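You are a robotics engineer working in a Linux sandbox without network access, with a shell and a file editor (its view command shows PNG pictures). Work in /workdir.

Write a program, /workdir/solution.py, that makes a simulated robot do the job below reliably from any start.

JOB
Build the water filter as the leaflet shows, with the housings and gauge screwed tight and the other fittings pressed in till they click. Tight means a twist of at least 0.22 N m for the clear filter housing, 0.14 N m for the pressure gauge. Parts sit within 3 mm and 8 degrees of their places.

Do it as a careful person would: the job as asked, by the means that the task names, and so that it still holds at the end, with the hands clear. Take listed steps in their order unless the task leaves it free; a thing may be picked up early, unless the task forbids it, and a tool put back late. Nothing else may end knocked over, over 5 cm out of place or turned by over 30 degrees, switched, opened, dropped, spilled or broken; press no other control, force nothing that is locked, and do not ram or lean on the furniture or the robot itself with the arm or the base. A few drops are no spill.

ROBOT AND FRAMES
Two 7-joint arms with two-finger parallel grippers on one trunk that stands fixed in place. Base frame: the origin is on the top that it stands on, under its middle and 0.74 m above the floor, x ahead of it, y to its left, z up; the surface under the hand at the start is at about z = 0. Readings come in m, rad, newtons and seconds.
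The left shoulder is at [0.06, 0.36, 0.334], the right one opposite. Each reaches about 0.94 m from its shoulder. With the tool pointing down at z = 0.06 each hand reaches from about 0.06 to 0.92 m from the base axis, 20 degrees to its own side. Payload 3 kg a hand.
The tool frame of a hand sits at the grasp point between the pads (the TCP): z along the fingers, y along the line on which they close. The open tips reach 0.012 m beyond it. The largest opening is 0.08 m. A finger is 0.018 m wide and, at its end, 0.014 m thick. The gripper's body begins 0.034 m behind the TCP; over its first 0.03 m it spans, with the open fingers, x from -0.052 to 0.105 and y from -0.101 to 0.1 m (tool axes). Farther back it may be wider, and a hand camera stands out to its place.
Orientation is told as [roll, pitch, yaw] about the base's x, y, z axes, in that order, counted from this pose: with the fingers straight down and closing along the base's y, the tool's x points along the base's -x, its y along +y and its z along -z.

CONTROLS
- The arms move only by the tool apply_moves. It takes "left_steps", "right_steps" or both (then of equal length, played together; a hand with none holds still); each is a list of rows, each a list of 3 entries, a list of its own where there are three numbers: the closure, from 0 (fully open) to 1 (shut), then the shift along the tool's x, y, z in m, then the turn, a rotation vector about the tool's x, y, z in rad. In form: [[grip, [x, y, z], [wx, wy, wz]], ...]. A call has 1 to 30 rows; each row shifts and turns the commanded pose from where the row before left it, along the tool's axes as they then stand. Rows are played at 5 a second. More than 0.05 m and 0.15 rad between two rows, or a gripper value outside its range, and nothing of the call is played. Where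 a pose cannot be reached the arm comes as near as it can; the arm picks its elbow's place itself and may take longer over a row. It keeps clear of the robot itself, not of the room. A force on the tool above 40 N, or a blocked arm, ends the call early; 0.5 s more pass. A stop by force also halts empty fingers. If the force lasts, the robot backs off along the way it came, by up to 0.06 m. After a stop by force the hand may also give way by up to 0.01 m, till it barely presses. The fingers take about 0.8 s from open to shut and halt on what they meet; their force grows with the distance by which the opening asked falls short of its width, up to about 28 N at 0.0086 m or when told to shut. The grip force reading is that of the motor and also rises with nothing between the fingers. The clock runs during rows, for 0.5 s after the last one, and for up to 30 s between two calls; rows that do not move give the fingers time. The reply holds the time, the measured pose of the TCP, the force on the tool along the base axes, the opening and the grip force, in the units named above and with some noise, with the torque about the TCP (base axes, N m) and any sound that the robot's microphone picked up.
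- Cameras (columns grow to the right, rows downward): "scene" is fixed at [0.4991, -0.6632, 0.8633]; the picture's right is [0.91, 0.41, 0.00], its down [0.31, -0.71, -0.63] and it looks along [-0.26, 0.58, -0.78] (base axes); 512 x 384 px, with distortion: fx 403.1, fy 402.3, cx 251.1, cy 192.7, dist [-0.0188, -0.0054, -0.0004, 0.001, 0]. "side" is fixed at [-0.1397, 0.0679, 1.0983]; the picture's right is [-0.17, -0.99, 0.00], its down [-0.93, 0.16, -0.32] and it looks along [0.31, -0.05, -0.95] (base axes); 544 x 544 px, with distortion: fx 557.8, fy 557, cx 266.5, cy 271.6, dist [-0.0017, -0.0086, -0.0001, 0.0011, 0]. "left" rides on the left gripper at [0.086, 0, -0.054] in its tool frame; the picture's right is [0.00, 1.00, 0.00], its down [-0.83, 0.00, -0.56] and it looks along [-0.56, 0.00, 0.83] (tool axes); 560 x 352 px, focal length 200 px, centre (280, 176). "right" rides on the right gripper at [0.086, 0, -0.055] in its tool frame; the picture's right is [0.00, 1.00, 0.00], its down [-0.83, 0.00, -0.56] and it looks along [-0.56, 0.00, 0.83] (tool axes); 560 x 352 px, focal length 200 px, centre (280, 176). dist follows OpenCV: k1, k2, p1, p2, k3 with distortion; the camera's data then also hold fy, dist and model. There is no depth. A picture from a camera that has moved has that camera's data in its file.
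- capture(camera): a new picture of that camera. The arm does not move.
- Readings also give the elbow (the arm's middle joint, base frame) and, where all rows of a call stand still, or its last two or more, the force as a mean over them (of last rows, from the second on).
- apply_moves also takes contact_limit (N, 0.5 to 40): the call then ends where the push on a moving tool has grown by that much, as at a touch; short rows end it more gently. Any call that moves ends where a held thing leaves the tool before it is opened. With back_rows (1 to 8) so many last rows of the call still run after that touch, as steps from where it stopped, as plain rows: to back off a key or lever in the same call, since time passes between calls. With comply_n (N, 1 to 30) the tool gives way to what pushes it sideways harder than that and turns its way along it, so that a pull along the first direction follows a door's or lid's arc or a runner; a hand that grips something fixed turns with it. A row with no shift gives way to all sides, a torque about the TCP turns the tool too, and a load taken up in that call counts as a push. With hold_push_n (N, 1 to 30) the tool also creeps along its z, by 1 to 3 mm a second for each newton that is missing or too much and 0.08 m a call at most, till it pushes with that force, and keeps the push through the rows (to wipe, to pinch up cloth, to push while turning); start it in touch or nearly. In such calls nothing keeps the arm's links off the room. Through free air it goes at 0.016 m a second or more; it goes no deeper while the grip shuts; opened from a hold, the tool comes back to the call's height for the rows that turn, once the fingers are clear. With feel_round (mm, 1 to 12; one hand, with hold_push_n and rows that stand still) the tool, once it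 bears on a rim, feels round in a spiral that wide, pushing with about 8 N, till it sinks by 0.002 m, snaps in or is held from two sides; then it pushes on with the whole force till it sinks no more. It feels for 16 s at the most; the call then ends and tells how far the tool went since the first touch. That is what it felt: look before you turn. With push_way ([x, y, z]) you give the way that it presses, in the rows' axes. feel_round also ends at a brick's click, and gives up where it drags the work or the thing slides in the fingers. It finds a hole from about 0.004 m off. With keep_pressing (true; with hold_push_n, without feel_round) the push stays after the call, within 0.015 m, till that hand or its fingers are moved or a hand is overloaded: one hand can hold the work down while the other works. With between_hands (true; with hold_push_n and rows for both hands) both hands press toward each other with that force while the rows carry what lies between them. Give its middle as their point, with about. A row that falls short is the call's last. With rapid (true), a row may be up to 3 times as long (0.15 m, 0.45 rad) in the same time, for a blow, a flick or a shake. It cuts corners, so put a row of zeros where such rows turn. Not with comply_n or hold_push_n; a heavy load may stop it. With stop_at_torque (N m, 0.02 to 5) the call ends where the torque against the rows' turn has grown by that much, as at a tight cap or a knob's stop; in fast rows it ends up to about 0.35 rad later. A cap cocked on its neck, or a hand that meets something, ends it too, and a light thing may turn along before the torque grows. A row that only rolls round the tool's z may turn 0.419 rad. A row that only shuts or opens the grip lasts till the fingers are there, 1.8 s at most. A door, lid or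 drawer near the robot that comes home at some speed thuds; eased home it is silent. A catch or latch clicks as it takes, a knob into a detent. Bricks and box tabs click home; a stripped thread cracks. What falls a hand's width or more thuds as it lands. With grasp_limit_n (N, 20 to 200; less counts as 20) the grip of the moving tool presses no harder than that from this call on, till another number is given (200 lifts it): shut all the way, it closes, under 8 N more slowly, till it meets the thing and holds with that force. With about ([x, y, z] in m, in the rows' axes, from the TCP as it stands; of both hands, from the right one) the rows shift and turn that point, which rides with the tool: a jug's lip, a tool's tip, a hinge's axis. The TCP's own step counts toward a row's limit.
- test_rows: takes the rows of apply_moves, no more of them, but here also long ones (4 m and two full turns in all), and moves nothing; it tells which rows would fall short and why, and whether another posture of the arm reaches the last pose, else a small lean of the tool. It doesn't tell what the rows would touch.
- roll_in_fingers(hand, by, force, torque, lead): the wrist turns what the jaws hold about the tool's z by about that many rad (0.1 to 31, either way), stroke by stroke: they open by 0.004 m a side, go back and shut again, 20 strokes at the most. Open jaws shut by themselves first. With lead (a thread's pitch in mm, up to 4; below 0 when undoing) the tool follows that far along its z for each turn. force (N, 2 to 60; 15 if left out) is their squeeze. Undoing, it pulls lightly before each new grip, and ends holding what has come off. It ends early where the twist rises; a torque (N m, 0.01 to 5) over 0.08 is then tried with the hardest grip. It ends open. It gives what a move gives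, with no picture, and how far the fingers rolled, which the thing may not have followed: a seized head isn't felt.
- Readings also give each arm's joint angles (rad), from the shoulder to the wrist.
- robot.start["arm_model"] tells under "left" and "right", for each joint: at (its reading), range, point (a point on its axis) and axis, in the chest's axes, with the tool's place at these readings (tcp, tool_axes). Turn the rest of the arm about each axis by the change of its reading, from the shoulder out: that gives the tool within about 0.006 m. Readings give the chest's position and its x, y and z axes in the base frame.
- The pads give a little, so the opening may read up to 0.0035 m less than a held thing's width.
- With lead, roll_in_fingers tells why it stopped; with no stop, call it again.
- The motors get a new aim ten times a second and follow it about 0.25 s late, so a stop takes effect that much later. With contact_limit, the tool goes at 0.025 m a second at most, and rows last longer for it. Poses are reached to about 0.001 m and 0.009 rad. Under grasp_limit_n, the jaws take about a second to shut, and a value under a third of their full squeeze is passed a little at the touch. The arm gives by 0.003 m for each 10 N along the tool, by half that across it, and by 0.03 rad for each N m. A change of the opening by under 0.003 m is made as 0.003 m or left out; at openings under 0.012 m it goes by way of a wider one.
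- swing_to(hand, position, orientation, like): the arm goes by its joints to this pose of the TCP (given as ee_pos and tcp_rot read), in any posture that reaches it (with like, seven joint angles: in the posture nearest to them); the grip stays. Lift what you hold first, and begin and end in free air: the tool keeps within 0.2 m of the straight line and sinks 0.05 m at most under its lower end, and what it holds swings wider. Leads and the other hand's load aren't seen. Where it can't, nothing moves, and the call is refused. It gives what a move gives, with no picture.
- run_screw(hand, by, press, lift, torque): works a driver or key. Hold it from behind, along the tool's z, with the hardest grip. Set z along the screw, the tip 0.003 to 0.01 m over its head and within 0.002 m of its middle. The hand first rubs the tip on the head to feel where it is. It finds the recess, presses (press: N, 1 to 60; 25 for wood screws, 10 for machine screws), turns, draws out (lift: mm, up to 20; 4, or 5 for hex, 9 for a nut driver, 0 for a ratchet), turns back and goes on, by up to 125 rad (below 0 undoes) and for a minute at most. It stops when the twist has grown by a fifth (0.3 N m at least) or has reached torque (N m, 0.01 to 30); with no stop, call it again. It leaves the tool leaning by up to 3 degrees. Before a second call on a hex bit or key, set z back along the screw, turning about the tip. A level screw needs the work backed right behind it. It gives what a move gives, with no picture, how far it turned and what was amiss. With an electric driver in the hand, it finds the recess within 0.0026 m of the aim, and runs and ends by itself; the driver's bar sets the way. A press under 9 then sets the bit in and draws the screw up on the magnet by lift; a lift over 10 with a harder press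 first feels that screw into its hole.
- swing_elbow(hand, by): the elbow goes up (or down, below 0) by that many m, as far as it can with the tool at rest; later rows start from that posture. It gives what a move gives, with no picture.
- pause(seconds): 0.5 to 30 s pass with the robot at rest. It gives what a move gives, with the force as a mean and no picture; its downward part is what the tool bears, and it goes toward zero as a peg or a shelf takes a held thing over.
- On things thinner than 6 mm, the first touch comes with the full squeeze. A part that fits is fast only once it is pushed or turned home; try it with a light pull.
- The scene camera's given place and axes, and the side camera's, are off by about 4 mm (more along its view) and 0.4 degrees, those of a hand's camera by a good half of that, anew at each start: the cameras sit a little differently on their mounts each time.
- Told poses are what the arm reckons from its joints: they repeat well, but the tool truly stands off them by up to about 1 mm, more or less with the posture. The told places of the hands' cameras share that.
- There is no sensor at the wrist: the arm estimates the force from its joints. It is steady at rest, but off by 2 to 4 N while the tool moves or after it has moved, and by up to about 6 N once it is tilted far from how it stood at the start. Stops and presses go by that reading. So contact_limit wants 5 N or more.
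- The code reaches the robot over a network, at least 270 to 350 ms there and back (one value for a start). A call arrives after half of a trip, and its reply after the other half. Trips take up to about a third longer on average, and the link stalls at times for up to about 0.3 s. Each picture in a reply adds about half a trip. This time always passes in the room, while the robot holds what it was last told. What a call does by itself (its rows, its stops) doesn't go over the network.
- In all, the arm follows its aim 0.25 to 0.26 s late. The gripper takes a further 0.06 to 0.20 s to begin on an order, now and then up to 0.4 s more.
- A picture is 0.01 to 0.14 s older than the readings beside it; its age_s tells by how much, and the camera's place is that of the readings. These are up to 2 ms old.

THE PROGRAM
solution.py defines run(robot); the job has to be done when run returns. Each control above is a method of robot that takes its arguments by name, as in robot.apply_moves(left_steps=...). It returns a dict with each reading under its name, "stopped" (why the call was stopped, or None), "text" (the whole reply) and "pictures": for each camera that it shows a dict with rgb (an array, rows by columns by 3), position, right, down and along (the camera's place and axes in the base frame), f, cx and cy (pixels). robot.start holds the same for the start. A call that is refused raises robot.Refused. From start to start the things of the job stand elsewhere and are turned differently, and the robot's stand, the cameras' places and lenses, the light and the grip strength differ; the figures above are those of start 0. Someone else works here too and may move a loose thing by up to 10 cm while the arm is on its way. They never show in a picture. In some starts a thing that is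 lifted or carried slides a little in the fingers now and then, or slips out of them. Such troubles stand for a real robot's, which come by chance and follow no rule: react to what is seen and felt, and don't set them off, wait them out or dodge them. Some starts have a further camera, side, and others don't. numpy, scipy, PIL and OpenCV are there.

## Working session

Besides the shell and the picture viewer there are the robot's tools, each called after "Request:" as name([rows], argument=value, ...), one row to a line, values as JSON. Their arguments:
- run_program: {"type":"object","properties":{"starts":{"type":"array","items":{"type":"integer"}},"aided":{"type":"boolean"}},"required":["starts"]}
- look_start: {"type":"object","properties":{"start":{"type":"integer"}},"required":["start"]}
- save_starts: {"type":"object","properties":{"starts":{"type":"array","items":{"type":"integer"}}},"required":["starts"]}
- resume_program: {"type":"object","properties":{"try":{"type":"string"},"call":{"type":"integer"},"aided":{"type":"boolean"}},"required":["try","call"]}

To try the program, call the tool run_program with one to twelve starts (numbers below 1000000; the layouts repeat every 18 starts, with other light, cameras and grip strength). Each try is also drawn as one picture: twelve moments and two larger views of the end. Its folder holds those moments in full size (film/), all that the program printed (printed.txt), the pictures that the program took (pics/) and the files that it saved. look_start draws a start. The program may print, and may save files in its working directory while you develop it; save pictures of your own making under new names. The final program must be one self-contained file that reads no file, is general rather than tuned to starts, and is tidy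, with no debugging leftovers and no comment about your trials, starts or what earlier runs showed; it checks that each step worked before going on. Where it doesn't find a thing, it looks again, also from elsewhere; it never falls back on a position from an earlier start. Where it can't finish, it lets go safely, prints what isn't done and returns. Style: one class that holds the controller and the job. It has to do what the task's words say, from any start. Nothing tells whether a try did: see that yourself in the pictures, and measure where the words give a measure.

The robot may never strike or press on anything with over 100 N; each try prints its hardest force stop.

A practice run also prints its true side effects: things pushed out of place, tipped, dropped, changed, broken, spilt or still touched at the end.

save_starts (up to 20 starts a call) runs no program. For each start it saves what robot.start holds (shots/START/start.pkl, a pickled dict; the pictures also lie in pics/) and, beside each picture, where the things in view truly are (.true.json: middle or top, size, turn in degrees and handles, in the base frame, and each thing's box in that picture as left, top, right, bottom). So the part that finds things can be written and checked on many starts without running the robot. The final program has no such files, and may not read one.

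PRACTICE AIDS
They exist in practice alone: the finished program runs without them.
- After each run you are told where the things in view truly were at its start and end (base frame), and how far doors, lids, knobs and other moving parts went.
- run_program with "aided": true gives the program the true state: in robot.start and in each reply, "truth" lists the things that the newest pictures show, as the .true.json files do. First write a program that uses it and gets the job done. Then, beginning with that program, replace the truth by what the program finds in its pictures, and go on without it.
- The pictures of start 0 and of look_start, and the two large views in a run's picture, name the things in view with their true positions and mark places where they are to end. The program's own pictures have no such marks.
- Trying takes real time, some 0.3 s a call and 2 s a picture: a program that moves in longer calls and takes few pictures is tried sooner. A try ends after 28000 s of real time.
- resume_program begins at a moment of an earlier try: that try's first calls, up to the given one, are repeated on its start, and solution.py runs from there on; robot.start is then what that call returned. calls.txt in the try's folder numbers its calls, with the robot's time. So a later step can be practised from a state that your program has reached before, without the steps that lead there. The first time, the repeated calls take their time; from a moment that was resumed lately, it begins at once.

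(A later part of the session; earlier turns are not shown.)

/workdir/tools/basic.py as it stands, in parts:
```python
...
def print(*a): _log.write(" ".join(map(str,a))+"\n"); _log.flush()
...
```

Request:
run_program(starts=[9,10,11,12,13,14,15,16,17], aided=true)

```text
start 9: the program ran to its end; ended at 44 s after 28 calls; force stops 0; side effects: none; picture: runs/006_start9/film.png
truly, at the start (base frame, m): filter base middle [0.249, -0.003, 0.029], turned -180.0 degrees; orange sealing ring middle [0.226, 0.367, 0.017], turned -95.0 degrees; cream sediment filter middle [0.475, -0.221, 0.047], turned 53.0 degrees; orange sealing ring middle [0.219, 0.283, 0.017], turned -95.0 degrees; black carbon filter middle [0.313, -0.24, 0.054], turned -169.0 degrees; orange sealing ring middle [0.211, 0.2, 0.017], turned -95.0 degrees; green mineral filter middle [0.311, -0.297, 0.054], turned 83.0 degrees; clear filter housing middle [0.379, 0.343, 0.064], turned 82.0 degrees; clear filter housing middle [0.309, 0.158, 0.064], turned -7.0 degrees; clear filter housing middle [0.41, 0.172, 0.064], turned 32.0 degrees; white inlet elbow middle [0.324, 0.368, 0.016], turned -96.0 degrees; pressure gauge middle [0.213, -0.329, 0.025], turned 33.0 degrees; red flush stopper middle [0.294, 0.225, 0.024], turned -95.0 degrees; blue flow knob middle [0.18, -0.256, 0.015], turned 127.0 degrees; steel filter spout middle [0.407, -0.411, 0.089], turned -90.0 degrees; water filter leaflet middle [0.584, -0.059, 0.133], turned -91.0 degrees
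truly, at the end (base frame, m): filter base middle [0.249, -0.003, 0.029], turned -180.0 degrees; orange sealing ring middle [0.226, 0.367, 0.017], turned -95.0 degrees; cream sediment filter middle [0.475, -0.221, 0.047], turned 53.0 degrees; orange sealing ring middle [0.219, 0.283, 0.017], turned -95.0 degrees; black carbon filter middle [0.313, -0.24, 0.054], turned -169.0 degrees; orange sealing ring middle [0.211, 0.2, 0.017], turned -95.0 degrees; green mineral filter middle [0.311, -0.297, 0.054], turned 83.0 degrees; clear filter housing middle [0.379, 0.343, 0.064], turned 82.0 degrees; clear filter housing middle [0.309, 0.158, 0.064], turned -7.0 degrees; clear filter housing middle [0.41, 0.172, 0.064], turned 32.0 degrees; white inlet elbow middle [0.324, 0.368, 0.016], turned -96.0 degrees; pressure gauge middle [0.213, -0.329, 0.025], turned 33.0 degrees; red flush stopper middle [0.294, 0.225, 0.024], turned -95.0 degrees; blue flow knob middle [0.18, -0.256, 0.015], turned 127.0 degrees; steel filter spout middle [0.407, -0.411, 0.089], turned -90.0 degrees; blue parts board middle [0.315, -0.335, 0.015], turned -90.0 degrees

start 10: the program ran to its end; ended at 42 s after 28 calls; force stops 0; side effects: none; picture: runs/006_start10/film.png
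truly, at the start (base frame, m): filter base middle [0.288, -0.079, 0.029], turned -154.0 degrees; orange sealing ring middle [0.218, 0.297, 0.017], turned -89.0 degrees; cream sediment filter middle [0.266, -0.439, 0.054], turned 90.0 degrees; orange sealing ring middle [0.219, 0.213, 0.017], turned -89.0 degrees; black carbon filter middle [0.406, -0.382, 0.054], turned -18.0 degrees; orange sealing ring middle [0.22, 0.129, 0.017], turned -89.0 degrees; green mineral filter middle [0.364, -0.286, 0.054], turned -31.0 degrees; clear filter housing middle [0.305, 0.415, 0.028], turned -175.0 degrees; clear filter housing middle [0.414, 0.241, 0.064], turned -177.0 degrees; clear filter housing middle [0.326, 0.098, 0.064], turned -1.0 degrees; white inlet elbow middle [0.395, 0.154, 0.016], turned 159.0 degrees; pressure gauge middle [0.238, -0.346, 0.025], turned 79.0 degrees; red flush stopper middle [0.305, 0.209, 0.021], turned 147.0 degrees; blue flow knob middle [0.188, -0.299, 0.015], turned -79.0 degrees; steel filter spout middle [0.381, -0.481, 0.089], turned -102.0 degrees; water filter leaflet middle [0.578, 0.017, 0.133], turned -94.0 degrees
truly, at the end (base frame, m): filter base middle [0.288, -0.079, 0.029], turned -154.0 degrees; orange sealing ring middle [0.218, 0.297, 0.017], turned -89.0 degrees; cream sediment filter middle [0.266, -0.439, 0.054], turned 90.0 degrees; orange sealing ring middle [0.219, 0.213, 0.017], turned -89.0 degrees; black carbon filter middle [0.406, -0.382, 0.054], turned -18.0 degrees; orange sealing ring middle [0.22, 0.129, 0.017], turned -89.0 degrees; green mineral filter middle [0.364, -0.286, 0.054], turned -31.0 degrees; clear filter housing middle [0.305, 0.415, 0.028], turned -175.0 degrees; clear filter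 housing middle [0.414, 0.241, 0.064], turned -177.0 degrees; clear filter housing middle [0.326, 0.098, 0.064], turned -1.0 degrees; white inlet elbow middle [0.395, 0.154, 0.016], turned 159.0 degrees; pressure gauge middle [0.238, -0.346, 0.025], turned 79.0 degrees; red flush stopper middle [0.305, 0.209, 0.021], turned 147.0 degrees; blue flow knob middle [0.188, -0.299, 0.015], turned -79.0 degrees; steel filter spout middle [0.381, -0.481, 0.089], turned -102.0 degrees; blue parts board middle [0.307, -0.387, 0.015], turned -102.0 degrees

start 11: the program ran to its end; ended at 42 s after 28 calls; force stops 0; side effects: none; picture: runs/006_start11/film.png
truly, at the start (base frame, m): filter base middle [0.343, -0.057, 0.029], turned 159.0 degrees; orange sealing ring middle [0.277, 0.364, 0.017], turned -94.0 degrees; cream sediment filter middle [0.299, -0.441, 0.054], turned 161.0 degrees; orange sealing ring middle [0.271, 0.28, 0.017], turned -94.0 degrees; black carbon filter middle [0.345, -0.275, 0.054], turned 5.0 degrees; orange sealing ring middle [0.265, 0.196, 0.017], turned -94.0 degrees; green mineral filter middle [0.44, -0.238, 0.054], turned -177.0 degrees; clear filter housing middle [0.428, 0.379, 0.064], turned -118.0 degrees; clear filter housing middle [0.469, 0.271, 0.064], turned 42.0 degrees; clear filter housing middle [0.442, 0.148, 0.064], turned -141.0 degrees; white inlet elbow middle [0.353, 0.171, 0.016], turned 128.0 degrees; pressure gauge middle [0.247, -0.329, 0.027], turned -96.0 degrees; red flush stopper middle [0.333, 0.234, 0.021], turned 31.0 degrees; blue flow knob middle [0.255, -0.252, 0.019], turned -96.0 degrees; steel filter spout middle [0.411, -0.423, 0.089], turned -96.0 degrees; water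 filter leaflet middle [0.629, -0.033, 0.133], turned -88.0 degrees
truly, at the end (base frame, m): filter base middle [0.343, -0.057, 0.029], turned 159.0 degrees; orange sealing ring middle [0.277, 0.364, 0.017], turned -94.0 degrees; cream sediment filter middle [0.299, -0.441, 0.054], turned 161.0 degrees; orange sealing ring middle [0.271, 0.28, 0.017], turned -94.0 degrees; black carbon filter middle [0.345, -0.275, 0.054], turned 5.0 degrees; orange sealing ring middle [0.265, 0.196, 0.017], turned -94.0 degrees; green mineral filter middle [0.44, -0.238, 0.054], turned -177.0 degrees; clear filter housing middle [0.428, 0.379, 0.064], turned -118.0 degrees; clear filter housing middle [0.469, 0.271, 0.064], turned 42.0 degrees; clear filter housing middle [0.442, 0.148, 0.064], turned -141.0 degrees; white inlet elbow middle [0.353, 0.171, 0.016], turned 128.0 degrees; pressure gauge middle [0.247, -0.329, 0.027], turned -96.0 degrees; red flush stopper middle [0.333, 0.234, 0.021], turned 31.0 degrees; blue flow knob middle [0.255, -0.252, 0.019], turned -96.0 degrees; steel filter spout middle [0.411, -0.423, 0.089], turned -96.0 degrees; blue parts board middle [0.327, -0.338, 0.015], turned -96.0 degrees

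start 12: the program ran to its end; ended at 44 s after 28 calls; force stops 0; side effects: none; picture: runs/006_start12/film.png
truly, at the start (base frame, m): filter base middle [0.322, -0.004, 0.029], turned -176.0 degrees; orange sealing ring middle [0.279, 0.356, 0.017], turned -94.0 degrees; cream sediment filter middle [0.445, -0.235, 0.054], turned 78.0 degrees; orange sealing ring middle [0.273, 0.273, 0.017], turned -94.0 degrees; black carbon filter middle [0.38, -0.446, 0.054], turned 27.0 degrees; orange sealing ring middle [0.267, 0.189, 0.017], turned -94.0 degrees; green mineral filter middle [0.299, -0.528, 0.02], turned 177.0 degrees; clear filter housing middle [0.542, 0.419, 0.028], turned 130.0 degrees; clear filter housing middle [0.471, 0.273, 0.064], turned -88.0 degrees; clear filter housing middle [0.459, 0.152, 0.064], turned 38.0 degrees; white inlet elbow middle [0.379, 0.343, 0.016], turned -118.0 degrees; pressure gauge middle [0.25, -0.335, 0.025], turned 33.0 degrees; red flush stopper middle [0.345, 0.179, 0.016], turned 176.0 degrees; blue flow knob middle [0.238, -0.229, 0.019], turned -53.0 degrees; steel filter spout middle [0.443, -0.427, 0.089], turned -93.0 degrees; water filter leaflet middle [0.619, -0.055, 0.133], turned -89.0 degrees
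truly, at the end (base frame, m): filter base middle [0.322, -0.004, 0.029], turned -176.0 degrees; orange sealing ring middle [0.279, 0.356, 0.017], turned -94.0 degrees; cream sediment filter middle [0.445, -0.235, 0.054], turned 78.0 degrees; orange sealing ring middle [0.273, 0.273, 0.017], turned -94.0 degrees; black carbon filter middle [0.38, -0.446, 0.054], turned 27.0 degrees; orange sealing ring middle [0.267, 0.189, 0.017], turned -94.0 degrees; green mineral filter middle [0.299, -0.528, 0.02], turned 177.0 degrees; clear filter housing middle [0.542, 0.419, 0.028], turned 130.0 degrees; clear filter housing middle [0.471, 0.273, 0.064], turned -88.0 degrees; clear filter housing middle [0.459, 0.152, 0.064], turned 38.0 degrees; white inlet elbow middle [0.379, 0.343, 0.016], turned -118.0 degrees; pressure gauge middle [0.25, -0.335, 0.025], turned 33.0 degrees; red flush stopper middle [0.345, 0.179, 0.016], turned 176.0 degrees; blue flow knob middle [0.238, -0.229, 0.019], turned -53.0 degrees; steel filter spout middle [0.443, -0.427, 0.089], turned -93.0 degrees; blue parts board middle [0.356, -0.345, 0.015], turned -93.0 degrees

start 13: the program ran to its end; ended at 43 s after 28 calls; force stops 0; side effects: none; picture: runs/006_start13/film.png
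truly, at the start (base frame, m): filter base middle [0.32, 0.118, 0.029], turned 160.0 degrees; orange sealing ring middle [0.28, 0.509, 0.017], turned -90.0 degrees; cream sediment filter middle [0.391, -0.261, 0.054], turned 9.0 degrees; orange sealing ring middle [0.28, 0.425, 0.017], turned -90.0 degrees; black carbon filter middle [0.415, -0.163, 0.054], turned -31.0 degrees; orange sealing ring middle [0.28, 0.341, 0.017], turned -90.0 degrees; green mineral filter middle [0.485, -0.182, 0.054], turned -68.0 degrees; clear filter housing middle [0.445, 0.511, 0.064], turned -90.0 degrees; clear filter housing middle [0.407, 0.433, 0.064], turned 114.0 degrees; clear filter housing middle [0.36, 0.319, 0.064], turned 171.0 degrees; white inlet elbow middle [0.391, 0.527, 0.016], turned -84.0 degrees; pressure gauge middle [0.273, -0.178, 0.025], turned -173.0 degrees; red flush stopper middle [0.36, 0.373, 0.024], turned -90.0 degrees; blue flow knob middle [0.253, -0.112, 0.017], turned 102.0 degrees; steel filter spout middle [0.483, -0.274, 0.089], turned -88.0 degrees; grey parts board middle [0.365, 0.425, 0.011], turned -90.0 degrees
truly, at the end (base frame, m): filter base middle [0.32, 0.118, 0.029], turned 160.0 degrees; orange sealing ring middle [0.28, 0.509, 0.017], turned -90.0 degrees; cream sediment filter middle [0.391, -0.261, 0.054], turned 9.0 degrees; orange sealing ring middle [0.28, 0.425, 0.017], turned -90.0 degrees; black carbon filter middle [0.415, -0.163, 0.054], turned -31.0 degrees; orange sealing ring middle [0.28, 0.341, 0.017], turned -90.0 degrees; green mineral filter middle [0.485, -0.182, 0.054], turned -68.0 degrees; clear filter housing middle [0.445, 0.511, 0.064], turned -90.0 degrees; clear filter housing middle [0.407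, 0.433, 0.064], turned 114.0 degrees; clear filter housing middle [0.36, 0.319, 0.064], turned 171.0 degrees; white inlet elbow middle [0.391, 0.527, 0.016], turned -84.0 degrees; pressure gauge middle [0.273, -0.178, 0.025], turned -173.0 degrees; red flush stopper middle [0.36, 0.373, 0.024], turned -90.0 degrees; blue flow knob middle [0.253, -0.112, 0.017], turned 102.0 degrees; steel filter spout middle [0.483, -0.274, 0.089], turned -88.0 degrees; grey parts board middle [0.365, 0.425, 0.011], turned -90.0 degrees

start 14: the program ran to its end; ended at 41 s after 28 calls; force stops 0; side effects: none; picture: runs/006_start14/film.png
truly, at the start (base frame, m): filter base middle [0.324, -0.014, 0.029], turned -159.0 degrees; orange sealing ring middle [0.28, 0.359, 0.017], turned -90.0 degrees; cream sediment filter middle [0.263, -0.447, 0.054], turned 52.0 degrees; orange sealing ring middle [0.28, 0.275, 0.017], turned -90.0 degrees; black carbon filter middle [0.48, -0.317, 0.054], turned 149.0 degrees; orange sealing ring middle [0.28, 0.191, 0.017], turned -90.0 degrees; green mineral filter middle [0.396, -0.315, 0.054], turned 4.0 degrees; clear filter housing middle [0.45, 0.469, 0.028], turned -177.0 degrees; clear filter housing middle [0.37, 0.156, 0.064], turned 6.0 degrees; clear filter housing middle [0.472, 0.182, 0.064], turned -38.0 degrees; white inlet elbow middle [0.496, 0.289, 0.012], turned 54.0 degrees; pressure gauge middle [0.248, -0.309, 0.025], turned -67.0 degrees; red flush stopper middle [0.4, 0.293, 0.021], turned -93.0 degrees; blue flow knob middle [0.227, -0.215, 0.015], turned -152.0 degrees; steel filter spout middle [0.453, -0.407, 0.089], turned -90.0 degrees; water filter leaflet middle [0.638, -0.036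, 0.133], turned -89.0 degrees
truly, at the end (base frame, m): filter base middle [0.324, -0.014, 0.029], turned -159.0 degrees; orange sealing ring middle [0.28, 0.359, 0.017], turned -90.0 degrees; cream sediment filter middle [0.263, -0.447, 0.054], turned 52.0 degrees; orange sealing ring middle [0.28, 0.275, 0.017], turned -90.0 degrees; black carbon filter middle [0.48, -0.317, 0.054], turned 149.0 degrees; orange sealing ring middle [0.28, 0.191, 0.017], turned -90.0 degrees; green mineral filter middle [0.396, -0.315, 0.054], turned 4.0 degrees; clear filter housing middle [0.45, 0.469, 0.028], turned -177.0 degrees; clear filter housing middle [0.37, 0.156, 0.064], turned 6.0 degrees; clear filter housing middle [0.472, 0.182, 0.064], turned -38.0 degrees; white inlet elbow middle [0.496, 0.289, 0.012], turned 54.0 degrees; pressure gauge middle [0.248, -0.309, 0.025], turned -67.0 degrees; red flush stopper middle [0.4, 0.293, 0.021], turned -93.0 degrees; blue flow knob middle [0.227, -0.215, 0.015], turned -152.0 degrees; steel filter spout middle [0.453, -0.407, 0.089], turned -90.0 degrees; blue parts board middle [0.361, -0.331, 0.015], turned -90.0 degrees

start 15: the program ran to its end; ended at 42 s after 28 calls; force stops 0; side effects: none; picture: runs/006_start15/film.png
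truly, at the start (base frame, m): filter base middle [0.306, -0.054, 0.029], turned 9.0 degrees; orange sealing ring middle [0.23, 0.359, 0.017], turned -90.0 degrees; cream sediment filter middle [0.341, -0.397, 0.054], turned 90.0 degrees; orange sealing ring middle [0.23, 0.275, 0.017], turned -90.0 degrees; black carbon filter middle [0.394, -0.25, 0.054], turned 26.0 degrees; orange sealing ring middle [0.23, 0.191, 0.017], turned -90.0 degrees; green mineral filter middle [0.434, -0.323, 0.054], turned -136.0 degrees; clear filter housing middle [0.476, 0.446, 0.028], turned 138.0 degrees; clear filter housing middle [0.508, 0.31, 0.028], turned 90.0 degrees; clear filter housing middle [0.422, 0.185, 0.064], turned -20.0 degrees; white inlet elbow middle [0.379, 0.33, 0.016], turned 45.0 degrees; pressure gauge middle [0.217, -0.313, 0.025], turned -60.0 degrees; red flush stopper middle [0.319, 0.188, 0.021], turned 120.0 degrees; blue flow knob middle [0.227, -0.191, 0.011], turned -122.0 degrees; steel filter spout middle [0.403, -0.425, 0.089], turned -92.0 degrees; water filter leaflet middle [0.59, -0.069, 0.133], turned -89.0 degrees
truly, at the end (base frame, m): filter base middle [0.306, -0.054, 0.029], turned 9.0 degrees; orange sealing ring middle [0.23, 0.359, 0.017], turned -90.0 degrees; cream sediment filter middle [0.341, -0.397, 0.054], turned 90.0 degrees; orange sealing ring middle [0.23, 0.275, 0.017], turned -90.0 degrees; black carbon filter middle [0.394, -0.25, 0.054], turned 26.0 degrees; orange sealing ring middle [0.23, 0.191, 0.017], turned -90.0 degrees; green mineral filter middle [0.434, -0.323, 0.054], turned -136.0 degrees; clear filter housing middle [0.476, 0.446, 0.028], turned 138.0 degrees; clear filter housing middle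 [0.508, 0.31, 0.028], turned 90.0 degrees; clear filter housing middle [0.422, 0.185, 0.064], turned -20.0 degrees; white inlet elbow middle [0.379, 0.33, 0.016], turned 45.0 degrees; pressure gauge middle [0.217, -0.313, 0.025], turned -60.0 degrees; red flush stopper middle [0.319, 0.188, 0.021], turned 120.0 degrees; blue flow knob middle [0.227, -0.191, 0.011], turned -122.0 degrees; steel filter spout middle [0.403, -0.425, 0.089], turned -92.0 degrees; blue parts board middle [0.313, -0.346, 0.015], turned -92.0 degrees

start 16: the program ran to its end; ended at 44 s after 28 calls; force stops 0; side effects: none; picture: runs/006_start16/film.png
truly, at the start (base frame, m): filter base middle [0.382, 0.109, 0.029], turned 93.0 degrees; orange sealing ring middle [0.277, 0.499, 0.017], turned -89.0 degrees; cream sediment filter middle [0.321, -0.251, 0.054], turned 132.0 degrees; orange sealing ring middle [0.279, 0.415, 0.017], turned -89.0 degrees; black carbon filter middle [0.429, -0.165, 0.054], turned -118.0 degrees; orange sealing ring middle [0.281, 0.331, 0.017], turned -89.0 degrees; green mineral filter middle [0.402, -0.247, 0.054], turned 56.0 degrees; clear filter housing middle [0.467, 0.503, 0.064], turned 79.0 degrees; clear filter housing middle [0.444, 0.418, 0.064], turned -89.0 degrees; clear filter housing middle [0.446, 0.332, 0.064], turned -89.0 degrees; white inlet elbow middle [0.356, 0.518, 0.016], turned 125.0 degrees; pressure gauge middle [0.259, -0.116, 0.017], turned -8.0 degrees; red flush stopper middle [0.394, 0.343, 0.021], turned -145.0 degrees; blue flow knob middle [0.271, -0.186, 0.019], turned -127.0 degrees; steel filter spout middle [0.481, -0.289, 0.089], turned -90.0 degrees; water filter leaflet middle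 [0.635, 0.072, 0.133], turned -92.0 degrees
truly, at the end (base frame, m): filter base middle [0.382, 0.109, 0.029], turned 93.0 degrees; orange sealing ring middle [0.277, 0.499, 0.017], turned -89.0 degrees; cream sediment filter middle [0.321, -0.251, 0.054], turned 132.0 degrees; orange sealing ring middle [0.279, 0.415, 0.017], turned -89.0 degrees; black carbon filter middle [0.429, -0.165, 0.054], turned -118.0 degrees; orange sealing ring middle [0.281, 0.331, 0.017], turned -89.0 degrees; green mineral filter middle [0.402, -0.247, 0.054], turned 56.0 degrees; clear filter housing middle [0.467, 0.503, 0.064], turned 79.0 degrees; clear filter housing middle [0.444, 0.418, 0.064], turned -89.0 degrees; clear filter housing middle [0.446, 0.332, 0.064], turned -89.0 degrees; white inlet elbow middle [0.356, 0.518, 0.016], turned 125.0 degrees; pressure gauge middle [0.259, -0.116, 0.017], turned -8.0 degrees; red flush stopper middle [0.394, 0.343, 0.021], turned -145.0 degrees; blue flow knob middle [0.271, -0.186, 0.019], turned -127.0 degrees; steel filter spout middle [0.481, -0.289, 0.089], turned -90.0 degrees; grey parts board middle [0.364, 0.417, 0.011], turned -89.0 degrees

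start 17: the program ran to its end; ended at 42 s after 28 calls; force stops 0; side effects: none; picture: runs/006_start17/film.png
truly, at the start (base frame, m): filter base middle [0.328, 0.042, 0.029], turned -28.0 degrees; orange sealing ring middle [0.262, 0.462, 0.017], turned -86.0 degrees; cream sediment filter middle [0.444, -0.202, 0.054], turned 109.0 degrees; orange sealing ring middle [0.268, 0.379, 0.017], turned -86.0 degrees; black carbon filter middle [0.361, -0.247, 0.054], turned 25.0 degrees; orange sealing ring middle [0.274, 0.295, 0.017], turned -86.0 degrees; green mineral filter middle [0.274, -0.323, 0.054], turned -108.0 degrees; clear filter housing middle [0.428, 0.495, 0.064], turned -70.0 degrees; clear filter housing middle [0.544, 0.409, 0.028], turned -85.0 degrees; clear filter housing middle [0.403, 0.181, 0.028], turned 176.0 degrees; white inlet elbow middle [0.346, 0.517, 0.013], turned -81.0 degrees; pressure gauge middle [0.27, -0.197, 0.025], turned 91.0 degrees; red flush stopper middle [0.349, 0.392, 0.021], turned -72.0 degrees; blue flow knob middle [0.273, -0.129, 0.019], turned -35.0 degrees; steel filter spout middle [0.46, -0.315, 0.089], turned -91.0 degrees; water filter leaflet middle [0.617, 0.132, 0.133], turned -90.0 degrees
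truly, at the end (base frame, m): filter base middle [0.328, 0.042, 0.029], turned -28.0 degrees; orange sealing ring middle [0.262, 0.462, 0.017], turned -86.0 degrees; cream sediment filter middle [0.444, -0.202, 0.054], turned 109.0 degrees; orange sealing ring middle [0.268, 0.379, 0.017], turned -86.0 degrees; black carbon filter middle [0.361, -0.247, 0.054], turned 25.0 degrees; orange sealing ring middle [0.274, 0.295, 0.017], turned -86.0 degrees; green mineral filter middle [0.274, -0.323, 0.054], turned -108.0 degrees; clear filter housing middle [0.428, 0.495, 0.064], turned -70.0 degrees; clear filter housing middle [0.544, 0.409, 0.028], turned -85.0 degrees; clear filter housing middle [0.403, 0.181, 0.028], turned 176.0 degrees; white inlet elbow middle [0.346, 0.517, 0.013], turned -81.0 degrees; pressure gauge middle [0.27, -0.197, 0.025], turned 91.0 degrees; red flush stopper middle [0.349, 0.392, 0.021], turned -72.0 degrees; blue flow knob middle [0.273, -0.129, 0.019], turned -35.0 degrees; steel filter spout middle [0.46, -0.315, 0.089], turned -91.0 degrees; grey parts board middle [0.353, 0.384, 0.011], turned -86.0 degrees
```

```bash
cd /workdir; cat > tools/data.py <<'E'
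import pickle,glob,numpy as np,cv2
def load(s): return pickle.load(open(glob.glob(f'/workdir/runs/00[56]_start{s}/shots.pkl')[0],'rb'))
def mont(ims,path,c=3,s=1.0,rot=False):
    ims=[cv2.resize(np.ascontiguousarray(i[::-1,::-1] if rot else i),None,fx=s,fy=s,interpolation=cv2.INTER_CUBIC if s>1 else cv2.INTER_AREA) for i in ims]
    h=max(i.shape[0] for i in ims);w=max(i.shape[1] for i in ims)
    M=np.zeros((h*((len(ims)+c-1)//c),w*min(c,len(ims)),3),np.uint8)
    for k,i in enumerate(ims): M[k//c*h:k//c*h+i.shape[0],k%c*w:k%c*w+i.shape[1]]=i
    cv2.imwrite(path,M[...,::-1])
def truth(s):
    d=load(s); th={}
    for sh in d['shots']:
        for t in sh['truth']: th[(t['name'],tuple(np.round(t['centre'],2)))]=t
    return list(th.values())
E
python3 -c "
import sys; sys.path.insert(0,'tools')
from data import *
mont([load(s)['shots'][k]['pic']['rgb'] for s in (0,3,8,12,16) for k in (4,8,10)],'view/a.png',3,1,True)
print(load(0)['shots'][0]['truth'][0])
for s in range(18): print(s,[(t['name'][:4],t['centre'][:2],t['yaw']) for t in truth(s) if 'board' in t['name'] or 'leaf' in t['name']], {t['name'] for t in truth(s)}-{t['name'] for t in truth(0)})
"
```

```text
{'name': 'filter base', 'centre': [0.212, -0.034, 0.029], 'size': [0.29, 0.14, 0.058], 'yaw': -5.0, 'tilt': 0, 'foot_top_z': [0.0, 0.058]}
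0 [('wate', [0.522, -0.062], -90.0), ('grey', [0.267, 0.283], -87.0), ('blue', [0.276, -0.329], -92.0)] set()
1 [('blue', [0.373, -0.19], -96.0), ('wate', [0.614, 0.182], -93.0), ('grey', [0.354, 0.425], -94.0)] set()
2 [('wate', [0.634, 0.06], -93.0), ('blue', [0.365, -0.285], -90.0), ('grey', [0.348, 0.318], -92.0)] set()
3 [('wate', [0.636, 0.064], -88.0), ('blue', [0.365, -0.235], -90.0), ('grey', [0.365, 0.375], -90.0)] set()
4 [('wate', [0.582, 0.004], -92.0), ('grey', [0.315, 0.325], -90.0), ('blue', [0.315, -0.285], -90.0)] set()
5 [('wate', [0.644, -0.01], -90.0), ('blue', [0.362, -0.285], -92.0), ('grey', [0.373, 0.322], -90.0)] set()
6 [('wate', [0.587, 0.106], -91.0), ('grey', [0.315, 0.375], -90.0), ('blue', [0.315, -0.235], -90.0)] set()
7 [('wate', [0.624, -0.073], -89.0), ('grey', [0.349, 0.224], -91.0), ('blue', [0.332, -0.398], -94.0)] set()
8 [('wate', [0.634, -0.039], -89.0), ('blue', [0.346, -0.278], -104.0), ('grey', [0.366, 0.32], -87.0)] set()
9 [('wate', [0.584, -0.059], -91.0), ('grey', [0.303, 0.276], -95.0), ('blue', [0.315, -0.335], -90.0)] set()
10 [('wate', [0.578, 0.017], -94.0), ('grey', [0.304, 0.214], -89.0), ('blue', [0.307, -0.387], -102.0)] set()
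11 [('wate', [0.629, -0.033], -88.0), ('grey', [0.356, 0.274], -94.0), ('blue', [0.327, -0.338], -96.0)] set()
12 [('wate', [0.619, -0.055], -89.0), ('grey', [0.358, 0.266], -94.0), ('blue', [0.356, -0.345], -93.0)] set()
13 [('blue', [0.388, -0.202], -87.0), ('wate', [0.619, 0.156], -88.0), ('grey', [0.365, 0.425], -90.0)] set()
14 [('wate', [0.638, -0.036], -89.0), ('grey', [0.365, 0.275], -90.0), ('blue', [0.361, -0.331], -90.0)] set()
15 [('wate', [0.59, -0.069], -89.0), ('grey', [0.315, 0.275], -90.0), ('blue', [0.313, -0.346], -92.0)] set()
16 [('blue', [0.389, -0.213], -90.0), ('wate', [0.635, 0.072], -92.0), ('grey', [0.364, 0.417], -89.0)] set()
17 [('wate', [0.617, 0.132], -90.0), ('blue', [0.369, -0.238], -91.0), ('grey', [0.353, 0.384], -86.0)] set()
```

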